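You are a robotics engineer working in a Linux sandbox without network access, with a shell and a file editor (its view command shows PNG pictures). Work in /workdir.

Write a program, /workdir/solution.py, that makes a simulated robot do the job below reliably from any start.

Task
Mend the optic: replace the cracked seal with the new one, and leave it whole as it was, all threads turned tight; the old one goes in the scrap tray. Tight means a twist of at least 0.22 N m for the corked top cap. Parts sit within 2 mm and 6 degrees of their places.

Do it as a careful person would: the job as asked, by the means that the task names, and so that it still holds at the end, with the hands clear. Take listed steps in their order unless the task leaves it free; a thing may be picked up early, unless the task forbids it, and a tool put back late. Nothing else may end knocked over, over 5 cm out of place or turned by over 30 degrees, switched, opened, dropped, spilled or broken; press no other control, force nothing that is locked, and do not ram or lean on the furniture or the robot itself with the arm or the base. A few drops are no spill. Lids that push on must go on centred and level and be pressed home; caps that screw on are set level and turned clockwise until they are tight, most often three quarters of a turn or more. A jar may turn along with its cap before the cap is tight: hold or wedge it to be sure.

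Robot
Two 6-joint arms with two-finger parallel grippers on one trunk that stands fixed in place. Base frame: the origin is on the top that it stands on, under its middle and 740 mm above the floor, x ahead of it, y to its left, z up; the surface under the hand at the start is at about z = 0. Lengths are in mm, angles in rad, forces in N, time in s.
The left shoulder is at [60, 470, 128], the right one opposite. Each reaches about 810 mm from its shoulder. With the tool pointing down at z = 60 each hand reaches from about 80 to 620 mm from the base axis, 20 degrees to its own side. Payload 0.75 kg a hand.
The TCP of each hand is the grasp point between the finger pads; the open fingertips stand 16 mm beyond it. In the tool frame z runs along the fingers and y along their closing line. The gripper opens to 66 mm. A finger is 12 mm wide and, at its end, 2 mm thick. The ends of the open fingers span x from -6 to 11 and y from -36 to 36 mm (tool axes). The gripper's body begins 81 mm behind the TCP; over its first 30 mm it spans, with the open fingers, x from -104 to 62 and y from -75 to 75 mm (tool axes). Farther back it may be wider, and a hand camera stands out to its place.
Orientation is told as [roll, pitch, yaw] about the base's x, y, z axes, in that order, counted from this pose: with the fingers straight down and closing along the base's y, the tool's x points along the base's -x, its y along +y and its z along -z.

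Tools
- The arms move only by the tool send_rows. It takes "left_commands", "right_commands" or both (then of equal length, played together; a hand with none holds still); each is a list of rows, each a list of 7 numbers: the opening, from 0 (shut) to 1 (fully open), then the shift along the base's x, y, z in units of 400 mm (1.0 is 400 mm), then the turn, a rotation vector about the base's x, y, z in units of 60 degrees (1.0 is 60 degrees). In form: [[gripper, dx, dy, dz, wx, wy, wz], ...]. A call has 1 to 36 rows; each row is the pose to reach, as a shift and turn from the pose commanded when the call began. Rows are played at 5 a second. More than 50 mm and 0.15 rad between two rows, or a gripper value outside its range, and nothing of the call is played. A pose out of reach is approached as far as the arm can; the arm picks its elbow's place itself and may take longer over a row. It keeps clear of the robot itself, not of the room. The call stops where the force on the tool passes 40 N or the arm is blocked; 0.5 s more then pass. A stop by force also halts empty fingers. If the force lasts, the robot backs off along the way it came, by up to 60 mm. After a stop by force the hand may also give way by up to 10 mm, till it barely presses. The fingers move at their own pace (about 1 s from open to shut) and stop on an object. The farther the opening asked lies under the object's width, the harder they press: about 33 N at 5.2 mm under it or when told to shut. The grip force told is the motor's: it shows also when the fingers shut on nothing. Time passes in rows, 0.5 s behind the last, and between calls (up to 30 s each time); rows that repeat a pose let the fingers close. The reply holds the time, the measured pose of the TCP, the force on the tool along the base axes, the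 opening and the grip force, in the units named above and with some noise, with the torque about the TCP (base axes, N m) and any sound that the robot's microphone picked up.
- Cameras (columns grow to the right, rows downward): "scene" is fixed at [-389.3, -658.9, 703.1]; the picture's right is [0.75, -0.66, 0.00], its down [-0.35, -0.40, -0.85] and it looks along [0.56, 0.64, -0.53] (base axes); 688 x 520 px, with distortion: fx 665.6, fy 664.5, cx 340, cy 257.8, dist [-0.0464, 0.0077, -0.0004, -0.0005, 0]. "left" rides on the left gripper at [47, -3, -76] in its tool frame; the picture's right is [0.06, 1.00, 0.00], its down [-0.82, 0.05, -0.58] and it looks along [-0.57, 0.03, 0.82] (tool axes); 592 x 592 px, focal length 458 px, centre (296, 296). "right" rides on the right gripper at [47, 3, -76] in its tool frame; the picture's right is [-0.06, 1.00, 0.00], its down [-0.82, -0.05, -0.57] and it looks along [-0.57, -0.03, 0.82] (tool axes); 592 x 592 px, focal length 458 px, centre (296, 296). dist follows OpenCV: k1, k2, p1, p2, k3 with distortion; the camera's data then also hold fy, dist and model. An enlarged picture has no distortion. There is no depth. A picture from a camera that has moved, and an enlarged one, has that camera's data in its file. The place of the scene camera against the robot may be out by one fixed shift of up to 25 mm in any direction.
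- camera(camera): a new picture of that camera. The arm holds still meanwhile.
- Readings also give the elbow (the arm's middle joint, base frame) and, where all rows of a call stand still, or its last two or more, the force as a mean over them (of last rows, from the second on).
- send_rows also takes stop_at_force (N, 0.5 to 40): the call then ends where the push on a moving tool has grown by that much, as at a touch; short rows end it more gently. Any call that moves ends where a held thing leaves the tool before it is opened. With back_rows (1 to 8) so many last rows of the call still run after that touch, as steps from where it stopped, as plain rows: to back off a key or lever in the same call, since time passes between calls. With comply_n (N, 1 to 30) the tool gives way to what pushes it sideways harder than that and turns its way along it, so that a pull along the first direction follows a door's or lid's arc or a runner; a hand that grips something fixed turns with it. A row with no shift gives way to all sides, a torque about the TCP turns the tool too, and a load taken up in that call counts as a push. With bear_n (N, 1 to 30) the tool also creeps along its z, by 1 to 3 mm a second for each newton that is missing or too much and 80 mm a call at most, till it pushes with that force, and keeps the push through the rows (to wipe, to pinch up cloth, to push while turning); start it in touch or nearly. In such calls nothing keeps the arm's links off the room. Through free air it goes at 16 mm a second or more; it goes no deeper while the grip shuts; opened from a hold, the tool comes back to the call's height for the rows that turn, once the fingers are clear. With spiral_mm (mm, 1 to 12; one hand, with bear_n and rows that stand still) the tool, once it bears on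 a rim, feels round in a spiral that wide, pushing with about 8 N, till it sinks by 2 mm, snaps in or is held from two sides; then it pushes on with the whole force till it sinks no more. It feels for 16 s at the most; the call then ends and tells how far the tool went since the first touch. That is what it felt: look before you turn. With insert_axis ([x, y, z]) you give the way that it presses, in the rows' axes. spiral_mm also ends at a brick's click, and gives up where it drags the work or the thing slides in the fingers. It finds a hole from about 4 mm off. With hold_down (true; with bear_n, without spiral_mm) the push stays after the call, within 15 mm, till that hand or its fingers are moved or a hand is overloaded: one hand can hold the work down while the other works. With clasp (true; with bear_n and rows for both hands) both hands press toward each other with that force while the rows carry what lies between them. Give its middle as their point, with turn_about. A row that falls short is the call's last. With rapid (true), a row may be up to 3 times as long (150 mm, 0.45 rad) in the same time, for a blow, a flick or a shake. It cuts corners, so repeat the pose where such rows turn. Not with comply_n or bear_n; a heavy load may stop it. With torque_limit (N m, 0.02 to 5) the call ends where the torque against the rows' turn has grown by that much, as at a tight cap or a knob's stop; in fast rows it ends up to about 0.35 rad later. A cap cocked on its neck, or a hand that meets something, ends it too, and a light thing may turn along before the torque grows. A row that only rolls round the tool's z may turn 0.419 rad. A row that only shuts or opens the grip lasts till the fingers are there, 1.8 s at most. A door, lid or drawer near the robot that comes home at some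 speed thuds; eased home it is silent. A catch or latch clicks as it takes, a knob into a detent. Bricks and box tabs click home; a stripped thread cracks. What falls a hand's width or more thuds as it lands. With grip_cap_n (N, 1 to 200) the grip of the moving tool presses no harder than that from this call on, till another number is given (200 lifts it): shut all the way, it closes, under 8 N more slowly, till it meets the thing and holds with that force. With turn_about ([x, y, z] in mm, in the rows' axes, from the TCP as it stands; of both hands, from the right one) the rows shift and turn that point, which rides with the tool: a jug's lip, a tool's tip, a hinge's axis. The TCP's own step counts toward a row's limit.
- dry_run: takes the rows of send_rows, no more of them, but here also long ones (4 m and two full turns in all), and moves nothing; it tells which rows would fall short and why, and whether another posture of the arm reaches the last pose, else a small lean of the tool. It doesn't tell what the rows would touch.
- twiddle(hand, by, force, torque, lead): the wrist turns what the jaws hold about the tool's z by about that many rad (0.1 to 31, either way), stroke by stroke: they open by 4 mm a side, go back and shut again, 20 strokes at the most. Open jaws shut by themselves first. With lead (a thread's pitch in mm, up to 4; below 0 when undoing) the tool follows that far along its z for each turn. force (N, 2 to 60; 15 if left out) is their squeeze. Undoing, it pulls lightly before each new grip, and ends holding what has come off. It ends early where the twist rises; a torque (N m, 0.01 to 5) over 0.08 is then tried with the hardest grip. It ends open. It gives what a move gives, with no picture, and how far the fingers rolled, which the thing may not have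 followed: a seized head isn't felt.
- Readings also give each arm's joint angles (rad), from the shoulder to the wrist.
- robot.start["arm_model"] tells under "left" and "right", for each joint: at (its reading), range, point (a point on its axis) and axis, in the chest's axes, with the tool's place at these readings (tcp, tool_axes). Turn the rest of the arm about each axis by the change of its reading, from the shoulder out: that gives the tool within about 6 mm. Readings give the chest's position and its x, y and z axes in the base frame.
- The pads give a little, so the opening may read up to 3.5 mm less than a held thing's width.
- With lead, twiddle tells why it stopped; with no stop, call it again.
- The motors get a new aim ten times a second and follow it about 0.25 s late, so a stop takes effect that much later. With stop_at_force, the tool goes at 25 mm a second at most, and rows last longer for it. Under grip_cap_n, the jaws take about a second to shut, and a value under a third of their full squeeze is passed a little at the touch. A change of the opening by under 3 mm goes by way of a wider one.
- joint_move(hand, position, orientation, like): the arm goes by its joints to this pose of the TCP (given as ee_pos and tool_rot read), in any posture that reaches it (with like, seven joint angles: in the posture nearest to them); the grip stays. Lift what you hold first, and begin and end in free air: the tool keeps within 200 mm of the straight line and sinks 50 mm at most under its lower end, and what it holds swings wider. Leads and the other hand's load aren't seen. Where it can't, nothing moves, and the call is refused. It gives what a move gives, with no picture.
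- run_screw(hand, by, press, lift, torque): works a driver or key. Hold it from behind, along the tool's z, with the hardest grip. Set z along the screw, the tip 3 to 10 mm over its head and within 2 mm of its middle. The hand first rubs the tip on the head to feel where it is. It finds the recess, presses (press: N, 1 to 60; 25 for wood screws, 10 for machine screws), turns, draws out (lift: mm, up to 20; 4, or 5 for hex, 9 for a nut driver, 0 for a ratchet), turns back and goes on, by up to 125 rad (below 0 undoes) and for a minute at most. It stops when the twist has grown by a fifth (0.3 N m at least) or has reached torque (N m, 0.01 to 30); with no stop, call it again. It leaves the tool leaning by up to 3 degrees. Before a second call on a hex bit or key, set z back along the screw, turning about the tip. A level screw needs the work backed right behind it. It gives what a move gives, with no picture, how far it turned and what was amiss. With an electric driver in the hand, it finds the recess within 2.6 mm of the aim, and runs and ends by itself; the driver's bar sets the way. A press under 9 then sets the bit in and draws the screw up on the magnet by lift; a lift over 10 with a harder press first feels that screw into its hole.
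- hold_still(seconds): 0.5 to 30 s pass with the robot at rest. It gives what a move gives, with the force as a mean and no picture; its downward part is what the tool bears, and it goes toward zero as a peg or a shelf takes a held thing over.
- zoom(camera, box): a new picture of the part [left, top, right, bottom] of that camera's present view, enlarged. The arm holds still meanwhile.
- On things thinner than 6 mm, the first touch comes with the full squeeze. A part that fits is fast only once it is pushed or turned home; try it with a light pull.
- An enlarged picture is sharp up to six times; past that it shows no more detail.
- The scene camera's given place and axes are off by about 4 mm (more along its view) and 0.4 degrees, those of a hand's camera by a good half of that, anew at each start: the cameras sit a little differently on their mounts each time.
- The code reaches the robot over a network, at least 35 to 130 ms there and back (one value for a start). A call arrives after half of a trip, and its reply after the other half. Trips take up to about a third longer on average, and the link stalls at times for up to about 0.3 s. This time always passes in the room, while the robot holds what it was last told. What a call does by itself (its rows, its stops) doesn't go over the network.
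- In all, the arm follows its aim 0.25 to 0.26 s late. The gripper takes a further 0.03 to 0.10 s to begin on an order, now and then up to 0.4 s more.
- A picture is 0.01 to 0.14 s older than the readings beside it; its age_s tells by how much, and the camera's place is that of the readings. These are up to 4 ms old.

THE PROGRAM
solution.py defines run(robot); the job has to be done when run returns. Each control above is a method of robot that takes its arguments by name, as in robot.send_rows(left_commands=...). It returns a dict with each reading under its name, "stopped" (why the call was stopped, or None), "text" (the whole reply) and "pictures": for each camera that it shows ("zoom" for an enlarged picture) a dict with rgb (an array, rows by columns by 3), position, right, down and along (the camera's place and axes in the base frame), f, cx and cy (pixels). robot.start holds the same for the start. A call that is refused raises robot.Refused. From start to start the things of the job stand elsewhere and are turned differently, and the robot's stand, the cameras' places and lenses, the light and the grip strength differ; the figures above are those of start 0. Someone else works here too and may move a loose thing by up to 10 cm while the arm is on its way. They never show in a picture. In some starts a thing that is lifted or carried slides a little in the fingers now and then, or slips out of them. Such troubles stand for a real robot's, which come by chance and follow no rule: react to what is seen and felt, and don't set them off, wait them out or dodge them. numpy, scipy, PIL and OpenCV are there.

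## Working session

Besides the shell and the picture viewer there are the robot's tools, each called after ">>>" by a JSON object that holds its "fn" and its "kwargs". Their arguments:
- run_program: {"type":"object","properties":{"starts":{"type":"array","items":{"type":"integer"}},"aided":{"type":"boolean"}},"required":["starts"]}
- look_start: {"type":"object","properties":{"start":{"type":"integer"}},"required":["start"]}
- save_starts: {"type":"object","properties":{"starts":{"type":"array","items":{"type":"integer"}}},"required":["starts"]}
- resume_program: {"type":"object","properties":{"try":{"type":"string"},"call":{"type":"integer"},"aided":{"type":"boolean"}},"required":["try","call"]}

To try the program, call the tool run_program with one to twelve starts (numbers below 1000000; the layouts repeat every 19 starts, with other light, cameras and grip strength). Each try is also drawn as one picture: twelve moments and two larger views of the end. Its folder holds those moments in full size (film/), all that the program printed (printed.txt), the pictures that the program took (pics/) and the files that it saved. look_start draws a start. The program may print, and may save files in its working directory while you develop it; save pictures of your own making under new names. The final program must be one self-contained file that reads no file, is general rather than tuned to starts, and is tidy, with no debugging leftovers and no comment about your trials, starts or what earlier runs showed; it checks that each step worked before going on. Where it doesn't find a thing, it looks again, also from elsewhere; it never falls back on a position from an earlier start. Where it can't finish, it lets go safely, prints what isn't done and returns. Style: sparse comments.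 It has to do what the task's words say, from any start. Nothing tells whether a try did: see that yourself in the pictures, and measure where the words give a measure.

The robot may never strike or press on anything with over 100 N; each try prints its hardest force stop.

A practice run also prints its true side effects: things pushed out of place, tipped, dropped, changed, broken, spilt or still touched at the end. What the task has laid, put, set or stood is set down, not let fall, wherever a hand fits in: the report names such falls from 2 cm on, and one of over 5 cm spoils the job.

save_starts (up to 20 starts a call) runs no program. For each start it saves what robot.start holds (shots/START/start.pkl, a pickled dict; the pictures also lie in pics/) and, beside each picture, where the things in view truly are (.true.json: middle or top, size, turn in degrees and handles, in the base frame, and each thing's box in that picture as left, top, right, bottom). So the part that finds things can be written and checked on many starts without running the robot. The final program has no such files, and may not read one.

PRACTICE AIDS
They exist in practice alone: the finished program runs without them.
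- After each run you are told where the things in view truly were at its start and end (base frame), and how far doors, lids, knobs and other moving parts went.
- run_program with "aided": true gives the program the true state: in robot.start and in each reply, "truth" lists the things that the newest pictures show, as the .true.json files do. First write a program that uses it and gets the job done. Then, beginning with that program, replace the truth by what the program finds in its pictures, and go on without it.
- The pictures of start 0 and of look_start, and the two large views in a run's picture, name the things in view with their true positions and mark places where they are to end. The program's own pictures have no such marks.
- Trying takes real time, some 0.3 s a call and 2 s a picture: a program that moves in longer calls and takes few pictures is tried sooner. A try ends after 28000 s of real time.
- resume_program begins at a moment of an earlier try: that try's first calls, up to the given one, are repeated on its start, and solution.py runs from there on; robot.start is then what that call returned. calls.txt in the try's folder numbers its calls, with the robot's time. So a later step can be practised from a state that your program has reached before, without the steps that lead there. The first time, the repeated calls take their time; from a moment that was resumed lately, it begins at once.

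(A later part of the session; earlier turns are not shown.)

```bash
cd /workdir && cat src/c_job.py
```

```text
# The things, and what the robot knows of them

STEM_TOP = 131
PITCH = 1.3
TURNS = 3.2
TIGHT = .5
CELL = 4
TABLE = np.stack(np.meshgrid(np.arange(-260., 540, CELL), np.arange(-480., 480, CELL), [0.]), -1)[:, :, 0]
MAST = [(0, 0, 50, 55), (0, 0, 40, 105)] + [(24 - .32 * z, 0, 24, z + 30) for z in range(110, 560, 30)]
HAND = np.array([(x, y * side, z) for side in (-1, 1) for x, y, z in (
    (4, 10, 16), (4, 36, 16), (4, 46, -10), (4, 58, -35), (18, 75, -81), (-18, 75, -81), (20, 45, -81),
    (-20, 45, -81), (-45, 22, -81), (-75, 22, -81), (-104, 14, -81), (62, 14, -70), (38, 20, -70))])
OPTIC_PROBES = [('brown', np.vstack([circle(5, 150, 4), circle(4, 158, 3)]), 1), ('dark', circle(17, 130, 8), 1),
                ('pale', circle(36, 6, 8), .8), ('table', circle(92, 0, 16), 1)]


class Thing:
    def __init__(self, name, edges, probes, radius, height, yaws=(0.,)):
        self.name, self.edges, self.probes, self.yaws = name, edges, probes, yaws
        self.radius, self.height = radius, height
        self.pose = None


class Part(Thing):
    """`seat` is its height on the optic, `lead` how far above that it first meets it, `hold` its place in the hand."""

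    def __init__(self, name, edges, probes, radius, height, seat, lead, hold, squeeze):
        super().__init__(name, edges, probes + [('table', circle(34, 0), .6)], radius, height)
        self.seat, self.lead, self.hold, self.squeeze = seat, lead, pose(DOWN, hold), squeeze
        self.hull = np.vstack([circle(radius + 1.5, -1), circle(radius + 1.5, height + 1)])


def seal(name, tone, colour):
    return Part(name, seal_edges(tone), [(colour, circle(17.5, 7), 1)], 21.6, 11, 70, 9, (4, 0, 17.3), 20)


class Scene:
    def __init__(self, robot):
        self.belief = np.zeros(15)  # joint offsets left and right; x, y and yaw of the optic
        self.doubt = np.diag(np.square([.04] * 12 + [100, 100, 1]))
        self.arms = [Arm(robot, 'left', self.belief[:6]), Arm(robot, 'right', self.belief[6:12])]
        self.cap = Part('cap', cap_edges, [('brown', circle(4, 36, 5), 1), ('dark', circle(18, 12), 1)],
                        22.6, 39.2, 120, 11, (1.2, 0, 19.5), 25)
        self.tube = Part('tube', tube_edges, [('glass', np.vstack([circle(18, z, 8) for z in (8, 22, 38)]), 1)],
                         20.1, 42, 78, 3, (4, 0, 28), 22)
        self.old, self.new = seal('cracked seal', BROWN, 'brown'), seal('new seal', BLUE, 'blue')
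        self.tray = Thing('scrap tray', tray_edges, [('red', np.vstack([circle(r, 14, 8) for r in (20, 42)]), 1)],
                          80, 28, np.arange(8) * np.pi / 8)
        self.parts = [self.cap, self.tube, self.old, self.new]
        self.stack = [self.old, self.tube, self.cap]
        self.whole = True
        self.walls, self.open_table = np.zeros((0, 4)), None

    @property
    def optic(self):
        return upright([*self.belief[12:14], 0], self.belief[14])

    def stand_edges(self):
        return optic_edges(self.old in self.stack or self.new in self.stack, self.tube in self.stack,
                           self.cap in self.stack, self.whole)

    def learn(self, view, seen, info, resting=None):
        """Kalman update from a fit of the optic, or of a loose thing that rests level at a known height."""
        arm = view.arm
        own = slice(0, 6) if arm is self.arms[0] else slice(6, 12)
        told = [0, 1, 2, 3, 4, 5] if resting is None else [2, 3, 4]
        near = resting is None and norm(seen[:3, 3]) < 330

        def miss(x):
            thing = upright([x[12], x[13], 0], x[14]) if resting is None else resting
            return diff(inv(arm.fk(view.q + x[own]) @ arm.mount @ seen) @ thing, np.eye(4))[told]

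        noise = inv(info + np.diag([1e-4] * 3 + [1] * 3))[np.ix_(told, told)]
        x = self.belief
        for _ in range(3):
            now = miss(x)
            J = np.transpose([(miss(x + d) - now) / 1e-5 for d in np.eye(15) * 1e-5])
            spread = inv(J @ self.doubt @ J.T + noise + J[:, own] @ J[:, own].T * (.001 if near else .006) ** 2)
            surprise = now + J @ (self.belief - x)
            gain = self.doubt @ J.T @ spread
            x = self.belief - gain @ surprise
        if surprise @ spread @ surprise > 80:
            return False
        self.belief[:] = x
        self.doubt -= gain @ J @ self.doubt
        self.doubt[own, own] += np.eye(6) * .0005 ** 2
        return True

    def gauge(self, view):
        guess, edges = inv(view.pose) @ self.optic, self.stand_edges()
        best = fit(view, guess, edges, [4, 4, 4, .015, .015, .015], 12, (0, 0, 60))
        if best[1] < .7:
            wide = fit(view, guess, edges, [15, 15, 15, .06, .06, .06], 45, (0, 0, 60))
            best = max(best, wide, key=lambda result: result[1])
        return best[1] > .5 and self.learn(view, best[0], best[2])

    def look(self, arm):
        """Take a picture, and measure the held part and the optic in it."""
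        view = arm.mask_fingers(arm.picture())
        if arm.part:
            seen, score, _ = fit(view, inv(arm.mount) @ arm.in_hand, arm.part.edges,
                                 [2, .5, 3, .005, .04, .001], 20, (0, 0, arm.part.hold[2, 3] - 12))
            if score > .5:
                arm.in_hand = arm.mount @ seen
            view.hide(carry(arm.in_hand, arm.part.hull))
        if self.open_table is not None and apart(arm.pose, self.optic) < 40:
            self.gauge(view)
        return view

    def find(self, views, thing):
        """Look for a loose thing on the table, first where it was; True if its pose is now known."""
        def guesses():
            if thing.pose is not None:
                yield from ((view, thing.pose) for view in views)
            places = [(worth, view, p) for view in views for worth, p in view.candidates(thing.probes, TABLE)]
            for _, view, p in sorted(places, key=lambda place: -place[0])[:6]:
                if self.may_lie_at(p):
                    yield from ((view, upright(p, yaw)) for yaw in thing.yaws)

        sigma, best = [12, 12, 6, .03, .03, .3 if len(thing.yaws) > 1 else .001], (None, .5)
        for view, guess in guesses():
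            result = fit(view, inv(view.pose) @ guess, thing.edges, sigma, 30)
            best = (*result, view) if result[1] > best[1] else best
            if best[1] > .75:
                break
        if best[0] is None:
            return False
        seen, _, info, view = best
        found = view.pose @ seen
        self.learn(view, seen, info, upright([*found[:2, 3], self.ground(found, thing)], heading(found)))
        thing.pose = upright((view.pose @ seen)[:3, 3], heading(found))
        return True

    def may_lie_at(self, p):
        clear_of_walls = np.all(norm(self.walls[:, :2] - p[:2], axis=1) > 15)
        return clear_of_walls and norm(p - self.optic[:3, 3]) > 30

    def ground(self, T, thing):
        if thing is not self.tray and self.in_tray(T):
            return 4.
        x, y, _ = carry(inv(self.optic), T[:3, 3])
        return 6. * (abs(x - 10) < 50 and abs(y) < 55)

    def in_tray(self, T):
        return self.tray.pose is not None and np.all(abs(carry(inv(self.tray.pose), T[:3, 3])[:2]) < [50, 30])

    def find_optic(self, views):
        places = [(worth, view, p) for view in views for worth, p in view.candidates(OPTIC_PROBES, TABLE, .1)[:1]]
        yaws = np.arange(12) * np.pi / 6
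        for _, view, p in sorted(places, key=lambda place: -place[0]):
            seen, score, info = max((fit(view, inv(view.pose) @ upright(p, yaw), self.stand_edges(),
                                         [20, 20, 20, .08, .08, .3], 20, (0, 0, 100)) for yaw in yaws),
                                    key=lambda result: result[1])
            if score > .65:
                if len(yaws) > 1:
                    self.belief[12:] = *(view.pose @ seen)[:2, 3], heading(view.pose @ seen)
                self.learn(view, seen, info)
                yaws = [self.belief[14]]
        for part in self.stack:
            part.pose = raised(self.optic, part.seat)
        return len(yaws) == 1

    def map_table(self, views):
        """Find the bare table, and take wide stretches of anything else for walls, such as the leaflet."""
        bare = np.max([view.colour_at('table', TABLE) for view in views], 0) > .5
        pale = np.max([view.colour_at('pale', TABLE) for view in views], 0) > .5
        other = (pale | ~bare) & (norm(TABLE - self.optic[:3, 3], axis=-1) > 85) & (norm(TABLE, axis=-1) > 85)
        other = cv2.morphologyEx(cv2.medianBlur(np.uint8(other), 7), cv2.MORPH_OPEN, disc(16))
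        self.open_table = cv2.distanceTransform(cv2.medianBlur(np.uint8(bare > other), 5), cv2.DIST_L2, 5) * CELL
        depth = (cv2.distanceTransform(other, cv2.DIST_L2, 5) * CELL)[::4, ::4]
        wall = (depth > 8) & (depth < 120)
        self.walls = np.c_[TABLE[::4, ::4][wall][:, :2], np.full(wall.sum(), 8), np.minimum(3 * depth[wall], 270)]

    def obstacles(self, skip):
        """Upright cylinders: x, y, radius and top."""
        found = MAST + [(*arm.base, 100, 130) for arm in self.arms]
        if 'optic' not in skip:
            stand = [(0, 23, 135), (0, 12, 165 if self.cap in self.stack else 0), (32, 24, 62)]
            found += [(*carry(self.optic, [x, 0, 0])[:2], r, top) for x, r, top in stand]
        held = [arm.part for arm in self.arms]
        found += [(*thing.pose[:2, 3], thing.radius, thing.height) for thing in self.parts + [self.tray]
                  if thing.pose is not None and thing not in self.stack + held + list(skip)]
        return np.vstack([found, self.walls])

    def gaps(self, arm, hands, skip=()):
        """The gaps, sideways and upward, between the points of each hand pose and each obstacle."""
        points = np.vstack([HAND, carry(arm.in_hand, circle(22, 0, 8))]) if arm.part else HAND
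        P = np.array([carry(hand, points) for hand in hands])[:, :, None]
        C = self.obstacles(skip)
        C = C[norm(C[:, None, :2] - np.array(hands)[:, :2, 3], axis=-1).min(1) < C[:, 2] + 170]
        return np.hypot(P[..., 0] - C[:, 0], P[..., 1] - C[:, 1]) - C[:, 2], P[..., 2] - C[:, 3]

    def room(self, arm, hands, skip=()):
        return np.maximum(*self.gaps(arm, hands, skip)).min((1, 2), initial=60)

    def best_yaw(self, arm, p, hold, skip):
        """The yaw, and the room, with which a hand works best on a part at p."""
        twists = np.linspace(-2.8, 2.8, 29)
        yaws = arm.bearing(p) + twists
        room = self.room(arm, [upright(p, yaw) @ inv(hold) for yaw in yaws], skip)
        best = np.argmax(np.minimum(room, 40) - 4 * abs(twists - self.twist(arm, arm.pose)))
        return yaws[best], room[best]

    @staticmethod
    def twist(arm, hand):
        return wrap(heading(hand) - arm.bearing(hand[:3, 3]))

    def free_spot(self, arm, users, avoid=()):
        """A place on the bare table, near the hand and within reach of all the users."""
        spots, width = TABLE[::3, ::3].reshape(-1, 3), self.open_table[::3, ::3].ravel()
        cost = norm(spots[:, :2] - arm.pose[:2, 3], axis=1) + 3 * np.maximum(0, 60 - width)
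        for x, y, r, top in self.obstacles(())[:-len(self.walls) or None]:
            cost += 5 * np.maximum(0, r + (110 if top > 90 else 70) - np.hypot(spots[:, 0] - x, spots[:, 1] - y))
        for p in avoid:
            cost += 1e3 * (norm(spots - p, axis=1) < 70)
        choices = [k for k in np.argsort(cost) if width[k] > 28][:400]
        choices = [k for k in choices if all(user.reaches(spots[k] + [0, 0, 150]) for user in users)][:25]
        if not choices:
            raise Stuck('there is no free place on the table')
        rooms = [self.best_yaw(arm, spots[k], arm.in_hand, ())[1] for k in choices]
        return spots[choices[np.argmin(cost[choices] - 8 * np.minimum(rooms, 30))]]


# The work

class Job(Scene):
    def travel(self, arm, goal):
        """Go to the goal, no higher than the things on the way demand, and round the mast if need be."""
        for other in self.arms:
            if other is not arm and not other.parked:
                self.park(other)
        start = arm.pose
        a, b = (np.r_[T[:3, 3], self.twist(arm, T)] for T in (start, goal))
        hub = np.array([170, (a[1] + b[1]) / 2, (a[2] + b[2]) / 2])
        plans = []
        for corners in ([a, b], [a, np.r_[hub, a[3]], np.r_[hub, b[3]], b]):
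            way = np.vstack([np.linspace(c, d, 2 + int(max(norm(d[:3] - c[:3]) / 20, abs(d[3] - c[3]) / .11)))
                             for c, d in zip(corners, corners[1:])])
            hands = [upright(w[:3], arm.bearing(w) + w[3]) @ pose(DOWN) for w in way]
            side, up = self.gaps(arm, hands)
            z = way[:, 2] + np.where(side < 14, 14 - up, 0).max((1, 2), initial=0)
            z = np.max([z, np.r_[z[0], z[:-1]], np.r_[z[1:], z[-1]]], 0)
            z = np.minimum(np.maximum.accumulate(z), np.maximum.accumulate(z[::-1])[::-1]).clip(None, 335)
            plans.append((z.max() + 2 * len(way), [raised(hand, h - hand[2, 3]) for hand, h in zip(hands, z)]))
        hands = min(plans, key=lambda plan: plan[0])[1]
        if hands[0][2, 3] > start[2, 3] + 8:
            arm.move(raised(start, hands[0][2, 3] - start[2, 3]))
        if not arm.move(*hands[1:], goal):
            raise Stuck('the way of the %s arm is blocked' % arm.name)

    def park(self, arm, turn=0., x=170, y=330):
        goal = upright([x, y * arm.side, 330], (turn - 1.65) * arm.side) @ pose(DOWN)
        if arm.pose[2, 3] > 290:
            arm.move(raised(arm.pose, 335 - arm.pose[2, 3]), goal)
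        else:
            self.travel(arm, goal)
        arm.parked = y > 300

    def lookouts(self):
        """Pictures of the table from both sides, and then from other places."""
        for x, y, turns in ((170, 330, (0, -.5, .5)), (210, 200, (-.9, -.2, .5)), (90, 270, (.9, .2, -.5))):
            views = []
            for arm in self.arms:
                for other in self.arms:
                    if not other.parked:
                        self.park(other)
                for turn in turns:
                    self.park(arm, turn, x, y)
                    views.append(arm.mask_fingers(arm.picture()))
            yield views

    def survey(self):
        views, located = [], False
        for batch in self.lookouts():
            if not views:
                for arm in self.arms:
                    arm.calibrate_mount([View(arm, arm.robot.start['pictures'][arm.name])])
            views += batch
            located = located or self.find_optic(batch)
            if located:
                self.map_table(views)
                if all([thing.pose is not None or self.find(views, thing) for thing in (self.tray, self.new)]):
                    return
        raise Stuck('the optic, the tray or the new seal is not to be found')

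    def search(self, thing):
        if not any(self.find(views, thing) for views in self.lookouts()):
            raise Stuck('the %s is not to be found' % thing.name)

    def sight(self, arm, part):
        """Measure a part from above it."""
        view = self.look(arm)
        if part not in self.stack:
            return self.find([view], part)
        seat = raised(self.optic, part.seat)
        seen, score, _ = fit(view, inv(view.pose) @ seat, part.edges, [2, 2, 4, .05, .05, .001])
        part.pose = view.pose @ seen if score > .45 else seat
        return score > .45

    def hand_for(self, *places):
        able = [arm for arm in self.arms if all(arm.reaches(p) for p in places)]
        return min(able, key=lambda arm: max(norm(p[:2] - arm.base) for p in places), default=None)

    def hover(self, T):
        """Where the tool waits over a place."""
        if apart(T, self.optic) > 25:
            return np.r_[T[:2, 3], 85]
        return np.r_[T[:2, 3], 190 if self.cap in self.stack else 165]

    def take(self, arm, part):
        """Grasp a part and lift it clear; False if that has to be tried anew."""
        mounted, was = part in self.stack, part.pose
        if mounted and part is self.cap:
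            yaw = self.stroke(arm)[0]
        else:
            yaw = self.best_yaw(arm, was[:3, 3], part.hold, ['optic' if mounted else part, self.tray])[0]

        def grasp(z=None):
            hand = upright(part.pose[:3, 3], yaw) @ inv(part.hold)
            return hand if z is None else raised(hand, z - hand[2, 3])

        high = self.hover(was)[2]
        self.travel(arm, grasp(high))
        if not self.sight(arm, part) and not mounted:
            self.search(part)
            return False
        if apart(was, part.pose) > 25:
            return False
        arm.goto(grasp(high - 10), 3)
        arm.goto(arm.over(grasp(), 12), 3, 12)
        was = part.pose
        if not self.sight(arm, part) and not mounted or apart(was, part.pose) > 8:
            arm.move(raised(arm.pose, high - arm.pose[2, 3]))
            return False
        if mounted and part is self.cap:
            self.unscrew(arm)
        else:
            arm.goto(arm.over(grasp(), 9), .8)
            arm.creep(grasp()[2, 3], 4)
            arm.close(part.squeeze)
        if abs(arm.width - 2 * part.radius + 2) > 5:
            arm.open()
            arm.move(raised(arm.pose, high - arm.pose[2, 3]))
            return False
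        seen = inv(arm.pose) @ part.pose
        arm.part, arm.in_hand = part, pose(DOWN, seen[:3, 3] * [1, 0, 1])
        if mounted:
            self.stack.remove(part)
        arm.creep(arm.pose[2, 3] + part.lead + 3, 12)
        arm.move(raised(arm.pose, (STEM_TOP + 14 if mounted else 25) - (arm.pose @ arm.in_hand)[2, 3]), step=10)
        self.look(arm)
        return True

    def lay(self, arm, p, skip=()):
        """Set the held part down at p; False if something lies there."""
        part = arm.part
        yaw = self.best_yaw(arm, p, arm.in_hand, skip)[0]
        self.travel(arm, raised(upright(p, yaw) @ inv(arm.in_hand), 40 if skip else 25))
        self.look(arm)
        hand = upright(p, yaw) @ inv(arm.in_hand)
        arm.goto(arm.over(hand, 12), 3, 8)
        arm.creep(hand[2, 3] - 15, 4)
        rest = arm.pose @ arm.in_hand
        if rest[2, 3] > p[2] + 8:
            arm.move(raised(arm.pose, 30))
            return False
        part.pose = upright(rest[:3, 3], yaw)
        arm.open(.85)
        arm.move(raised(arm.pose, self.hover(rest)[2] - arm.pose[2, 3]), step=15)
        arm.open()
        return True

    def lay_aside(self, arm, users=None):
        tried = []
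        while len(tried) < 4:
            tried.append(self.free_spot(arm, users or [arm], tried))
            part = arm.part
            if self.lay(arm, tried[-1]):
                return self.sight(arm, part)
        raise Stuck('the %s can not be set down' % arm.part.name)

    def scrap(self, arm):
        part = arm.part
        yaw = self.best_yaw(arm, self.tray.pose[:3, 3], arm.in_hand, [self.tray])[0]
        self.travel(arm, raised(upright(self.tray.pose[:3, 3], yaw) @ inv(arm.in_hand), 130))
        seen = self.find([self.look(arm)], self.tray)
        p = np.r_[self.tray.pose[:2, 3], 4]
        if seen and arm.reaches(self.hover(self.tray.pose)) and self.lay(arm, p, [self.tray]):
            if not self.sight(arm, part):
                self.search(part)
            return self.in_tray(part.pose)
        self.lay_aside(arm)
        self.search(self.tray)
        return False

    def seat(self, arm, yaw, height):
        """Lower the held part over the stem till it rests at this height; False if it won't."""
        part = arm.part

        def hand():
            return upright([*self.optic[:2, 3], height], yaw) @ inv(arm.in_hand)

        self.travel(arm, raised(hand(), STEM_TOP + 14 - height))
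        self.look(arm)
        arm.goto(raised(hand(), STEM_TOP + 10 - height), 1.5)
        gap = part.seat + part.lead + 6 - height
        arm.goto(arm.over(hand(), gap), 2, 8)
        for miss in ([0, 0], [0, 0], [1.5, 0], [-.8, 1.3], [-.8, -1.3]):
            self.look(arm)
            if lean(pose(DOWN) @ arm.in_hand) > (.07 if part is self.cap else .2):
                break
            arm.goto(pose(p=[*miss, 0]) @ arm.over(hand(), gap), .5)
            arm.creep(hand()[2, 3] - 8, 5)
            if arm.pose[2, 3] < hand()[2, 3] + 2.5:
                return True
            arm.creep(hand()[2, 3] + gap, 12)
        arm.move(raised(arm.pose, STEM_TOP + 14 - (arm.pose @ arm.in_hand)[2, 3]), step=10)
        return False

    def is_seated(self, arm, part):
        arm.move(raised(arm.pose, 30), step=10)
        seen = self.sight(arm, part)
        off = part.pose[:3, 3] - self.optic[:3, 3] - [0, 0, part.seat]
        return not seen or norm(off[:2]) < 1.3 and abs(off[2]) < 1.8 and lean(part.pose) < .06

    def fit_on(self, arm):
        part = arm.part
        yaw = self.best_yaw(arm, raised(self.optic, part.seat)[:3, 3], arm.in_hand, ['optic'])[0]
        if not self.seat(arm, yaw, part.seat):
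            self.lay_aside(arm)
            return False
        arm.open()
        self.stack.append(part)
        return self.is_seated(arm, part)

    def stroke(self, arm):
        """The two yaws between which the hand has room to turn the cap."""
        p = raised(self.optic, self.cap.seat)[:3, 3]
        yaws = arm.bearing(p) + np.linspace(-2.8, 2.8, 57)
        hands = [upright(p, yaw) @ inv(self.cap.hold) for yaw in yaws]
        room = self.room(arm, hands, ['optic'])
        for span in (36, 30, 26, 22, 18, 14, 10, 6):
            least = np.array([room[k:k + span + 1].min() for k in range(57 - span)])
            first = np.argmax(np.minimum(least, 40) - .05 * abs(np.arange(57 - span) - 28 + span / 2))
            if least[first] > 30 or least[first] > 5 and arm.can_play(hands[first:first + span + 1:2]):
                break
        return yaws[first], yaws[first + span]

    def grip_cap(self, arm, yaw, height):
        hand = upright([*self.optic[:2, 3], height], yaw) @ inv(self.cap.hold)
        if abs(arm.pose[2, 3] - hand[2, 3]) > 2:
            arm.goto(arm.over(hand, 7), .8)
            arm.creep(hand[2, 3], 4)
        arm.goto(raised(hand, arm.pose[2, 3] - hand[2, 3]), .8)
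        arm.close(self.cap.squeeze)

    def unscrew(self, arm):
        """Undo the cap stroke by stroke, till it follows a light pull."""
        first, last = self.stroke(arm)
        height = self.cap.pose[2, 3]
        self.whole = False
        for _ in range(int(7 * 2 * np.pi / (last - first))):
            self.grip_cap(arm, first, height)
            rise = PITCH * (last - first) / (2 * np.pi)
            arm.roll(first - last, -rise)
            height = min(height + rise, self.cap.seat + PITCH * TURNS)
            self.cap.pose = raised(self.optic, height)
            z = arm.pose[2, 3]
            if arm.creep(z + 6, 5):
                self.cap.pose = raised(self.cap.pose, arm.pose[2, 3] - z)
                return
            arm.open()
            arm.roll(last - first)
        raise Stuck('the cap does not come off')

    def screw_on(self, arm):
        first, last = self.stroke(arm)
        height = self.cap.seat + PITCH * TURNS
        if not self.seat(arm, last, height):
            self.lay_aside(arm)
            return False
        arm.part = None
        self.stack.append(self.cap)
        for _ in range(int(6 * 2 * np.pi / (last - first))):
            start = arm.q[5]
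            free = arm.roll(last - first, PITCH * (last - first) / (2 * np.pi), torque_limit=.3)
            turned = abs(arm.q[5] - start)
            height = max(height - PITCH * turned / (2 * np.pi), self.cap.seat)
            tight = (not free or arm.twist > .25) and self.tighten(arm)
            turned = abs(arm.q[5] - start)
            arm.open()
            if tight:
                return self.is_seated(arm, self.cap)
            arm.roll(-turned)
            self.grip_cap(arm, last, height)
        arm.open()
        self.is_seated(arm, self.cap)
        return False

    def tighten(self, arm):
        """Turn on in small steps till the twist is well over what is asked."""
        arm.close(33)
        for _ in range(8):
            if arm.twist > TIGHT:
                return True
            if abs(arm.q[5]) > 2.97:
                break
            arm.roll(np.clip((TIGHT + .08 - arm.twist) / 2, .04, .12))
        return False

    def recover(self, arm):
        """Find a part that has slipped out of the hand."""
        part, lost = arm.part, arm.pose
        arm.open()
        part.pose = upright([*lost[:2, 3], 0])
        if apart(lost, self.optic) < 12:
            self.stack.append(part)
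            arm.move(raised(lost, self.hover(lost)[2] - lost[2, 3]), step=10)
            if self.sight(arm, part):
                return
            self.stack.remove(part)
        self.search(part)

    def bring(self, part, deliver, target=None):
        """Take a part and deliver it, by way of the table if no one hand reaches both places."""
        for _ in range(8):
            source = self.hover(part.pose)
            goal = source if target is None else self.hover(target())
            arm = self.hand_for(source, goal) or self.hand_for(source)
            if arm is None:
                raise Stuck('the %s is out of reach' % part.name)
            try:
                if not self.take(arm, part):
                    continue
                if not arm.reaches(goal):
                    self.lay_aside(arm, self.arms)
                elif deliver(arm):
                    return
            except Slipped:
                self.recover(arm)
        raise Stuck('the %s does not go where it should' % part.name)

    def steps(self):
        def optic():
            return self.optic

        return [('find the things', self.survey),
                ('take the cap off', lambda: self.bring(self.cap, self.lay_aside)),
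                ('take the tube off', lambda: self.bring(self.tube, self.lay_aside)),
                ('scrap the cracked seal', lambda: self.bring(self.old, self.scrap, lambda: self.tray.pose)),
                ('fit the new seal', lambda: self.bring(self.new, self.fit_on, optic)),
                ('fit the tube', lambda: self.bring(self.tube, self.fit_on, optic)),
                ('screw the cap tight', lambda: self.bring(self.cap, self.screw_on, optic))]

    def withdraw(self):
        """Set down what is still held and take the hands away."""
        for arm in sorted(self.arms, key=lambda arm: arm.parked):
            for action in (lambda: arm.part and self.lay_aside(arm), arm.open, lambda: arm.parked or self.park(arm)):
                try:
                    action()
                except (Stuck, Slipped, arm.robot.Refused):
                    pass


def run(robot):
    job = Job(robot)
    steps = job.steps()
    try:
        while steps:
            steps[0][1]()
            steps.pop(0)
        print('The optic is mended.')
    except (Stuck, Slipped, robot.Refused) as trouble:
        print('Stopped: %s. Not done: %s.' % (trouble, ', '.join(name for name, _ in steps)))
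    job.withdraw()
```

```bash
cd /workdir && cat dev/dbg.py dev/build.sh; ls dev runs | head -100
```

```text
# ---- dev only ----
import pickle, functools, traceback, time as _time
np.set_printoptions(precision=1, suppress=True, linewidth=200)
_S = dict(job=None, t=0., truth={}, depth=0, log=[], n=0, calls=0)
_F = open('log.txt', 'w')
_N = {'cap': 'corked top cap', 'tube': 'sight tube', 'cracked seal': 'cracked seal', 'new seal': 'seal', 'scrap tray': 'scrap tray'}
def _p(*a): print('%6.1f c%-4d' % (_S['t'], _S['calls']), ' ' * _S['depth'], *a, file=_F, flush=True)
def _tr(name):
    t = _S['truth'].get(_N[name]); return '' if t is None else 'TRUE%s t%d' % (np.array(t['centre']), t['tilt'])
def _mid(T, th): return '%s t%.1f' % (carry(T, [0, 0, {'cap': 20, 'tube': 21, 'scrap tray': 14}.get(th.name, 5.5)]), np.degrees(lean(T)))
class _Robot:
    def __init__(s, r): s.r = r; s.start = r.start; s.Refused = r.Refused
    def __getattr__(s, k):
        def call(**kw):
            out = getattr(s.r, k)(**kw); _S['calls'] += 1; _S['t'] = out.get('time', _S['t']); _S['reply'] = out
            if 'truth' in out: _S['truth'] = {t['name']: t for t in out['truth'] if 'centre' in t}
            if out['stopped']: _p('STOPPED', out['stopped'])
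            extra = [x for x in out if not x.startswith(('left_', 'right_', 'chest', 'every row', 'left joints', 'right joints', 'taken', 'stopped in')) and x not in ('stopped', 'text', 'time', 'pictures', 'truth')]
            if extra: _p('EXTRA', k, [(x, str(out[x])[:150]) for x in extra])
            return out
        return call
def _wrap(cls, name, show=None, enter=True):
    f = getattr(cls, name)
    @functools.wraps(f)
    def g(s, *a, **k):
        if enter: _p(name, *[getattr(x, 'name', x if isinstance(x, (float, int, np.ndarray)) and np.size(x) < 4 else '') for x in a]); _S['depth'] += 1
        try: r = f(s, *a, **k)
        finally: _S['depth'] -= enter
        if show: _p('=' + name, r if isinstance(r, (bool, np.bool_)) else '', show(s, r, *a))
        return r
    setattr(cls, name, g)
_fit = fit
def fit(*a, **k):
    r = _fit(*a, **k); _S.setdefault('sc', []).append(round(float(r[1]), 2)); return r
def _sc():
    s = _S.get('sc', []); _S['sc'] = []; return s[-6:]
_pic = Arm.picture
def _picture(s):
    v = _pic(s); j = _S['job']; pic = dict(_S['reply']['pictures'][s.name]); pic['rgb'] = cv2.imencode('.png', pic['rgb'])[1]
    _S['log'].append(dict(arm=s.name, pic=pic, q=s.q, width=s.width, belief=j.belief.copy(), mount=s.mount, part=s.part and s.part.name, in_hand=s.in_hand,
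                          stack=[p.name for p in j.stack], whole=j.whole, truth=_S['truth'], poses={p.name: p.pose for p in j.parts + [j.tray]}, call=_S['calls']))
    return v
Arm.picture = _picture
for n in ('take', 'lay', 'lay_aside', 'scrap', 'seat', 'fit_on', 'unscrew', 'screw_on', 'tighten', 'recover', 'search', 'survey', 'is_seated'):
    _wrap(Job, n, lambda s, r, *a: '')
_wrap(Job, 'bring'); _wrap(Job, 'withdraw')
_wrap(Job, 'travel', lambda s, r, a, g: '%s %s yaw %d miss %s' % (a.name, g[:3, 3], np.degrees(heading(g)), diff(a.pose, g)[:3]), False)
_wrap(Job, 'stroke', lambda s, r, a: np.degrees(r), False)
_wrap(Scene, 'look', lambda s, r, a: 'L%d %s hand%s optic%s ' % (len(_S['log']) - 1, _sc(), a.pose[:3, 3], s.belief[12:14]) + ('held%s t%.1f -> %s %s' % (a.in_hand[:3, 3], np.degrees(lean(pose(DOWN) @ a.in_hand)), _mid(a.pose @ a.in_hand, a.part), _tr(a.part.name)) if a.part else ''), False)
_wrap(Scene, 'find', lambda s, r, v, t: '%s %s %s %s' % (t.name, _sc(), _mid(t.pose, t) if t.pose is not None else '', _tr(t.name)), False)
_wrap(Job, 'sight', lambda s, r, a, t: '%s %s %s %s' % (t.name, _sc(), _mid(t.pose, t), _tr(t.name)), False)
_wrap(Scene, 'find_optic', lambda s, r, v: '%s %s dq %s' % (_sc(), s.belief[12:], np.degrees(s.belief[:12])), False)
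_wrap(Arm, 'goto', lambda s, r, g, *a: diff(s.pose, g) * [1, 1, 1, 57, 57, 57], False)
_wrap(Arm, 'creep', lambda s, r, z, *a: 'to %.1f at %s %s' % (z, s.pose[:3, 3], _mid(s.pose @ s.in_hand, s.part) + ' ' + _tr(s.part.name) if s.part else ''), False)
_wrap(Arm, 'roll', lambda s, r, x, *a: '%d J6 %d Mz %.2f w %.1f at %s %s' % (np.degrees(x), np.degrees(s.q[5]), s.twist, s.width, s.pose[:3, 3], _tr('cap')), False)
_wrap(Arm, 'close', lambda s, r, f: 'w %.1f' % s.width, False)
_learn = Scene.learn
def _learn2(s, *a):
    r = _learn(s, *a)
    if not r: _p('learn REJECTED')
    return r
Scene.learn = _learn2
_init = Job.__init__
def _init2(s, robot): _init(s, robot); _S['job'] = s
Job.__init__ = _init2
_run = run
def run(robot):
    try: _run(_Robot(robot))
    finally:
        _p('dq', np.degrees(_S['job'].belief[:12]))
        pickle.dump(({k: v for k, v in robot.start.items()}, _S['log']), open('log.pkl', 'wb'))
#!/bin/sh
cd /workdir
if [ "$1" = final ]; then cat src/a_vision.py src/b_arm.py src/c_job.py > solution.py; else cat src/a_vision.py src/b_arm.py src/c_job.py dev/dbg.py $1 > solution.py; fi
python -m py_compile solution.py && wc -l solution.py
{'x0': -38.83, 'x1': 59.19, 'y': 54.14, 'pz': 5.88, 'br': 20.99, 'bz': 47.41, 'btr': 21.13, 'cr0': 22.0, 'cz0': 0.53, 'cr1': 22.56, 'cz1': 14.72, 'kr0': 10.64, 'kr1': 8.83, 'kz1': 39.24, 'sr': 21.59, 'sz0': -0.18, 'sz1': 7.3, 'sh': 13.71, 'tr': 20.1, 'ti': 16.83, 'wr': 9.93, 'wz': 81.61, 'hr': 3.5, 'hz': 130.0, 'lr': 5.6, 'lz': 105.0, 'fy': 32.88, 'fa': 9.47, 'fb': -0.89, 'fz': 16.0, 'lx': -5.97, 'ly': 0.0, 'oy': -0.02, 'ox': 14.06, 'oy2': 6.63}
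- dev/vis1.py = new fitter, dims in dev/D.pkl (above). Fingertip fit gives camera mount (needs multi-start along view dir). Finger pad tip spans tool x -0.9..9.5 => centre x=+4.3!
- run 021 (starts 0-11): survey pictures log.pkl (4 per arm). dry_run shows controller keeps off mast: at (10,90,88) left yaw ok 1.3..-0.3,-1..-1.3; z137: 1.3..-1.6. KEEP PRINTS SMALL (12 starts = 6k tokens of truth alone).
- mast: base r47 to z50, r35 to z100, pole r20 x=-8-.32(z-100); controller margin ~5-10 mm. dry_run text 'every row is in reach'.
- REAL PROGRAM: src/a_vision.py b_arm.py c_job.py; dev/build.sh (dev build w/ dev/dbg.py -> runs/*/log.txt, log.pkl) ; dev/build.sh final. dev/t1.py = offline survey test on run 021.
dev:
D.pkl
D_new.pkl
a1.py
a2.py
a3.py
a4.py
a5.py
a6.py
b1.py
b2.py
ba.py
build.sh
dbg.py
e1.py
e10.py
e11.py
e12.py
e13.py
e2.py
e3.py
e4.py
e5.py
e6.py
e7.py
e8.py
e9.py
f1.py
f2.py
k1.py
kin.py
lib0.py
lib1.py
m.png
m1.png
m1.py
m2.png
mont.py
plot.py
poses.pkl
t1.py
vis0.py
vis1.py
x1.py

runs:
002_start16
003_start12
004_start0
004_start1
004_start14
004_start2
004_start5
004_start7
005_start12
006_start1
006_start12
007_start15
007_start18
008_start15
009_start15
010_start15
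011_start15
012_start15
013_start15
014_start15
014_start34
015_start15
016_start15
017_start15
018_start15
019_start15
020_start15
021_start0
021_start1
021_start10
021_start11
021_start2
021_start3
021_start4
021_start5
021_start6
021_start7
021_start8
021_start9
022_start7
023_start2
023_start3
```

```bash
cd /workdir && cut -c1-190 runs/023_start2/log.txt | head -150
```

```text
   0.0 c0     survey
   4.9 c1      EXTRA send_rows [("left joints allow a turn about the tool's z of", '[2.269, -3.665]')]
   5.8 c2      EXTRA send_rows [("left joints allow a turn about the tool's z of", '[2.269, -3.665]')]
  10.1 c3      EXTRA send_rows [("right joints allow a turn about the tool's z of", '[3.665, -2.269]')]
  11.7 c4      EXTRA send_rows [("left joints allow a turn about the tool's z of", '[2.269, -3.665]')]
  11.7 c5      EXTRA camera [('taken', '')]
  14.4 c6      EXTRA send_rows [("left joints allow a turn about the tool's z of", '[1.745, -4.189]')]
  14.4 c7      EXTRA camera [('taken', '')]
  17.9 c8      EXTRA send_rows [("left joints allow a turn about the tool's z of", '[2.793, -3.316]')]
  17.9 c9      EXTRA camera [('taken', '')]
  19.7 c10     EXTRA send_rows [("right joints allow a turn about the tool's z of", '[3.665, -2.269]')]
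  19.7 c11     EXTRA camera [('taken', '')]
  22.4 c12     EXTRA send_rows [("right joints allow a turn about the tool's z of", '[4.189, -1.745]')]
  22.4 c13     EXTRA camera [('taken', '')]
  26.0 c14     EXTRA send_rows [("right joints allow a turn about the tool's z of", '[3.316, -2.793]')]
  26.0 c15     EXTRA camera [('taken', '')]
  26.0 c15     =find_optic True [0.55, 0.85, 0.98, 0.85, 0.37, 0.29] [133.4 -39.9   0. ] dq [ 0.3 -2.   1.1  1.4  0.8 -1.3 -0.5 -2.3  1.8 -0.9 -1.9 -0.8]
  26.0 c15     =find True scrap tray [0.49, 0.26, 0.49, 0.75, 0.81] [108.8 223.1  15.7] t0.0 TRUE[120. 210.  14.] t0
  26.0 c15     =find True new seal [1.0] [ 178.9 -175.1    3.7] t0.0 TRUE[ 182. -175.    6.] t0
  26.0 c15    =survey  
  26.0 c15    bring cap 
  26.0 c15     take right cap
  26.0 c15      =stroke  [-57.2 149. ]
  34.2 c16      EXTRA send_rows [("right joints allow a turn about the tool's z of", '[2.094, -3.84]')]
  39.0 c17      EXTRA send_rows [("right joints allow a turn about the tool's z of", '[0.524, -5.411]')]
  40.3 c18      EXTRA send_rows [("right joints allow a turn about the tool's z of", '[0.524, -5.411]')]
  40.3 c18      =travel  right [134.1 -40.9 190. ] yaw -57 miss [-1.3  0.4 -3. ]
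  40.3 c19      EXTRA camera [('taken', '')]
  40.3 c19      =look  L6 [0.11, 0.45] hand[133.3 -40.6 187. ] optic[133.5 -40. ] 
  40.3 c19      =sight False cap [0.17] [133.5 -40.  140. ] t0.0 TRUE[140. -40. 140.] t0
  42.3 c20      EXTRA send_rows [("right joints allow a turn about the tool's z of", '[0.524, -5.411]')]
  42.3 c20      =goto True [-0.2  0.9  1.4  0.2 -0.1  0. ]
  44.1 c21      EXTRA send_rows [("right joints allow a turn about the tool's z of", '[0.524, -5.411]')]
  44.1 c21      =goto True [ 0.4  0.1  0.2  0.1 -0.1  0.1]
  44.1 c22      EXTRA camera [('taken', '')]
  44.1 c22      =look  L7 [0.1, 0.38] hand[134.6 -41.6 151.4] optic[133.5 -40. ] 
  44.1 c22      =sight False cap [0.15] [133.5 -40.  140. ] t0.0 TRUE[140. -40. 140.] t0
  44.1 c22      unscrew right
  44.1 c22       =stroke  [-57.2 149. ]
  46.0 c23       EXTRA send_rows [("right joints allow a turn about the tool's z of", '[0.524, -5.411]')]
  47.5 c24       EXTRA send_rows [("right joints allow a turn about the tool's z of", '[0.524, -5.411]')]
  47.5 c24       =goto True [ 0.1  0.6 -0.2  0.2  0.   0. ]
  48.7 c25       EXTRA send_rows [("right joints allow a turn about the tool's z of", '[0.524, -5.411]')]
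  49.9 c26       EXTRA send_rows [("right joints allow a turn about the tool's z of", '[0.524, -5.411]')]
  50.7 c27       EXTRA send_rows [("right joints allow a turn about the tool's z of", '[0.524, -5.411]')]
  50.7 c27       =creep True to 139.5 at [133.8 -41.1 138.8] 
  50.7 c27       =goto True [-0.3 -0.1  0.  -0.2  0.2  0.1]
  52.8 c28       EXTRA send_rows [("right joints allow a turn about the tool's z of", '[0.524, -5.411]')]
  52.8 c28       =close  w 38.1
  56.5 c29       STOPPED stopped in row 16 (right hand): the held thing left the tool; the commanded pose is now the measured one
  56.5 c29       EXTRA send_rows [("right joints allow a turn about the tool's z of", '[2.269, -3.665]'), ('stopped in row 16 (right hand)', 'the held thing left the tool; the commanded pose
  56.5 c29       =roll False -206 J6 39 Mz 0.08 w 0.1 at [113.8 -44.4 141. ] TRUE[140. -40. 140.] t0
  57.7 c30       EXTRA send_rows [("right joints allow a turn about the tool's z of", '[2.269, -3.665]')]
  58.5 c31       EXTRA send_rows [("right joints allow a turn about the tool's z of", '[2.269, -3.665]')]
  58.5 c31       =creep True to 147.0 at [114.1 -44.3 149.9] 
  58.5 c31      =unscrew  
  61.2 c32      EXTRA send_rows [("right joints allow a turn about the tool's z of", '[2.269, -3.665]')]
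  62.8 c33      EXTRA send_rows [("right joints allow a turn about the tool's z of", '[2.269, -3.665]')]
  62.8 c33     =take False 
  62.8 c33     take right cap
  62.8 c33      =stroke  [-57.2 149. ]
  67.7 c34      EXTRA send_rows [("right joints allow a turn about the tool's z of", '[0.524, -5.411]')]
  67.7 c34      =travel  right [134.1 -41.  190. ] yaw -57 miss [1.2 0.3 1.3]
  67.7 c35      EXTRA camera [('taken', '')]
  67.7 c35      =look  L8 [0.21, 0.96] hand[123.  -29.6 184.7] optic[136.  -36.6] 
  67.7 c35      =sight True cap [0.75] [136.3 -38.4 138.8] t1.1 TRUE[140. -40. 140.] t0
  69.5 c36      EXTRA send_rows [("right joints allow a turn about the tool's z of", '[0.524, -5.411]')]
  71.0 c37      EXTRA send_rows [("right joints allow a turn about the tool's z of", '[0.524, -5.411]')]
  71.0 c37      =goto True [-0.4  0.4  1.1 -0.1 -0.2  0. ]
  72.8 c38      EXTRA send_rows [("right joints allow a turn about the tool's z of", '[0.524, -5.411]')]
  72.8 c38      =goto True [-0.1  0.2  2.2  0.2 -0.2  0.2]
  72.8 c39      EXTRA camera [('taken', '')]
  72.8 c39      =look  L9 [0.98] hand[137.  -39.7 152.3] optic[136.1 -37.3] 
  72.8 c39      =sight True cap [0.6] [136.5 -39.2 139. ] t0.2 TRUE[140. -40. 140.] t0
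  72.8 c39      unscrew right
  72.8 c39       =stroke  [-23.1 183.1]
  75.5 c40       EXTRA send_rows [("right joints allow a turn about the tool's z of", '[1.222, -4.712]')]
  75.5 c40       =goto True [-0.6 -0.4 -1.4 -0.4  0.1  0.1]
  76.8 c41       EXTRA send_rows [("right joints allow a turn about the tool's z of", '[1.222, -4.712]')]
  78.0 c42       EXTRA send_rows [("right joints allow a turn about the tool's z of", '[1.222, -4.712]')]
  79.2 c43       EXTRA send_rows [("right joints allow a turn about the tool's z of", '[1.222, -4.712]')]
  80.1 c44       EXTRA send_rows [("right joints allow a turn about the tool's z of", '[1.222, -4.712]')]
  80.1 c44       =creep True to 138.5 at [136.3 -38.1 139.1] 
  81.5 c45       EXTRA send_rows [("right joints allow a turn about the tool's z of", '[1.222, -4.712]')]
  81.5 c45       =goto True [ 0.1  0.7  0.4  0.3 -0.2  0.2]
  83.3 c46       EXTRA send_rows [("right joints allow a turn about the tool's z of", '[1.222, -4.712]')]
  83.3 c46       =close  w 42.0
  88.2 c47       EXTRA send_rows [("right joints allow a turn about the tool's z of", '[3.84, -2.094]')]
  90.4 c48       EXTRA send_rows [("right joints allow a turn about the tool's z of", '[4.887, -1.222]')]
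  90.4 c48       =roll True -206 J6 -103 Mz -0.08 w 42.1 at [135.1 -38.  140.1] TRUE[140. -40. 141.] t0
  91.7 c49       EXTRA send_rows [("right joints allow a turn about the tool's z of", '[4.712, -1.222]')]
  92.9 c50       EXTRA send_rows [("right joints allow a turn about the tool's z of", '[4.712, -1.222]')]
  93.7 c51       EXTRA send_rows [("right joints allow a turn about the tool's z of", '[4.712, -1.222]')]
  93.7 c51       =creep False to 146.1 at [135.1 -38.1 140.1] 
  94.9 c52       EXTRA send_rows [("right joints allow a turn about the tool's z of", '[4.712, -1.222]')]
  99.8 c53       EXTRA send_rows [("right joints allow a turn about the tool's z of", '[2.094, -3.84]')]
 102.0 c54       EXTRA send_rows [("right joints allow a turn about the tool's z of", '[1.222, -4.712]')]
 102.0 c54       =roll True 206 J6 102 Mz 0.01 w 65.9 at [134.5 -37.9 140.6] TRUE[140. -40. 141.] t0
 103.4 c55       EXTRA send_rows [("right joints allow a turn about the tool's z of", '[1.222, -4.712]')]
 103.4 c55       =goto True [-0.5 -0.4  0.4 -0.2 -0.6  0. ]
 105.0 c56       EXTRA send_rows [("right joints allow a turn about the tool's z of", '[1.222, -4.712]')]
 105.0 c56       =close  w 42.2
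 110.0 c57       EXTRA send_rows [("right joints allow a turn about the tool's z of", '[3.84, -2.094]')]
 112.2 c58       EXTRA send_rows [("right joints allow a turn about the tool's z of", '[4.712, -1.222]')]
 112.2 c58       =roll True -206 J6 -103 Mz -0.11 w 42.2 at [134.3 -37.9 141.3] TRUE[140. -40. 141.] t0
 113.4 c59       EXTRA send_rows [("right joints allow a turn about the tool's z of", '[4.712, -1.222]')]
 114.7 c60       EXTRA send_rows [("right joints allow a turn about the tool's z of", '[4.712, -1.222]')]
 115.5 c61       EXTRA send_rows [("right joints allow a turn about the tool's z of", '[4.712, -1.222]')]
 115.5 c61       =creep False to 147.3 at [134.3 -38.  141.3] 
 116.7 c62       EXTRA send_rows [("right joints allow a turn about the tool's z of", '[4.712, -1.222]')]
 121.5 c63       EXTRA send_rows [("right joints allow a turn about the tool's z of", '[2.094, -3.84]')]
 123.8 c64       EXTRA send_rows [("right joints allow a turn about the tool's z of", '[1.222, -4.712]')]
 123.8 c64       =roll True 206 J6 102 Mz 0.02 w 66.0 at [133.9 -36.7 142.8] TRUE[140. -40. 141.] t0
 125.2 c65       EXTRA send_rows [("right joints allow a turn about the tool's z of", '[1.222, -4.712]')]
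 125.2 c65       =goto True [ 0.7 -0.   0.9  0.1 -0.  -0.2]
 126.4 c66       EXTRA send_rows [("right joints allow a turn about the tool's z of", '[1.222, -4.712]')]
 127.6 c67       EXTRA send_rows [("right joints allow a turn about the tool's z of", '[1.222, -4.712]')]
 128.5 c68       EXTRA send_rows [("right joints allow a turn about the tool's z of", '[1.222, -4.712]')]
 128.5 c68       =creep True to 140.0 at [137.2 -38.1 139.5] 
 128.5 c68       =goto True [ 0.  -0.4  0.  -0.1  0.2 -0.2]
 130.3 c69       EXTRA send_rows [("right joints allow a turn about the tool's z of", '[1.222, -4.712]')]
 130.3 c69       =close  w 41.5
 135.1 c70       EXTRA send_rows [("right joints allow a turn about the tool's z of", '[3.84, -2.094]')]
 137.3 c71       EXTRA send_rows [("right joints allow a turn about the tool's z of", '[4.887, -1.222]')]
 137.3 c71       =roll True -206 J6 -103 Mz -0.08 w 41.1 at [134.4 -38.  140.3] TRUE[140. -40. 142.] t0
 138.6 c72       EXTRA send_rows [("right joints allow a turn about the tool's z of", '[4.712, -1.222]')]
 139.8 c73       EXTRA send_rows [("right joints allow a turn about the tool's z of", '[4.712, -1.222]')]
 140.6 c74       EXTRA send_rows [("right joints allow a turn about the tool's z of", '[4.712, -1.222]')]
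 140.6 c74       =creep False to 146.3 at [134.4 -38.1 140.3] 
 142.4 c75       EXTRA send_rows [("right joints allow a turn about the tool's z of", '[4.712, -1.222]')]
 147.3 c76       EXTRA send_rows [("right joints allow a turn about the tool's z of", '[2.094, -3.84]')]
 149.5 c77       EXTRA send_rows [("right joints allow a turn about the tool's z of", '[1.222, -4.712]')]
 149.5 c77       =roll True 206 J6 102 Mz -0.02 w 66.0 at [134.3 -37.6 141.5] TRUE[140. -40. 142.] t0
 150.9 c78       EXTRA send_rows [("right joints allow a turn about the tool's z of", '[1.222, -4.712]')]
 150.9 c78       =goto True [-0.5 -0.4  0.2 -0.5 -0.4  0.2]
 152.7 c79       EXTRA send_rows [("right joints allow a turn about the tool's z of", '[1.222, -4.712]')]
 152.7 c79       =close  w 41.6
 157.5 c80       EXTRA send_rows [("right joints allow a turn about the tool's z of", '[3.84, -2.094]')]
 159.8 c81       EXTRA send_rows [("right joints allow a turn about the tool's z of", '[4.887, -1.222]')]
 159.8 c81       =roll True -206 J6 -103 Mz -0.06 w 41.6 at [134.2 -38.3 141.8] TRUE[140. -40. 143.] t0
 161.0 c82       EXTRA send_rows [("right joints allow a turn about the tool's z of", '[4.712, -1.222]')]
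 162.2 c83       EXTRA send_rows [("right joints allow a turn about the tool's z of", '[4.712, -1.222]')]
 163.0 c84       EXTRA send_rows [("right joints allow a turn about the tool's z of", '[4.712, -1.222]')]
 163.0 c84       =creep False to 147.8 at [134.2 -38.4 141.8] 
 164.4 c85       EXTRA send_rows [("right joints allow a turn about the tool's z of", '[4.712, -1.222]')]
 169.3 c86       EXTRA send_rows [("right joints allow a turn about the tool's z of", '[2.094, -3.84]')]
 171.6 c87       EXTRA send_rows [("right joints allow a turn about the tool's z of", '[1.222, -4.712]')]
 171.6 c87       =roll True 206 J6 102 Mz 0.01 w 65.7 at [133.7 -37.2 143.5] TRUE[140. -40. 143.] t0
 173.0 c88       EXTRA send_rows [("right joints allow a turn about the tool's z of", '[1.222, -4.712]')]
 173.0 c88       =goto True [-0.6  0.1  0.9  0.2 -0.1 -0.1]
```

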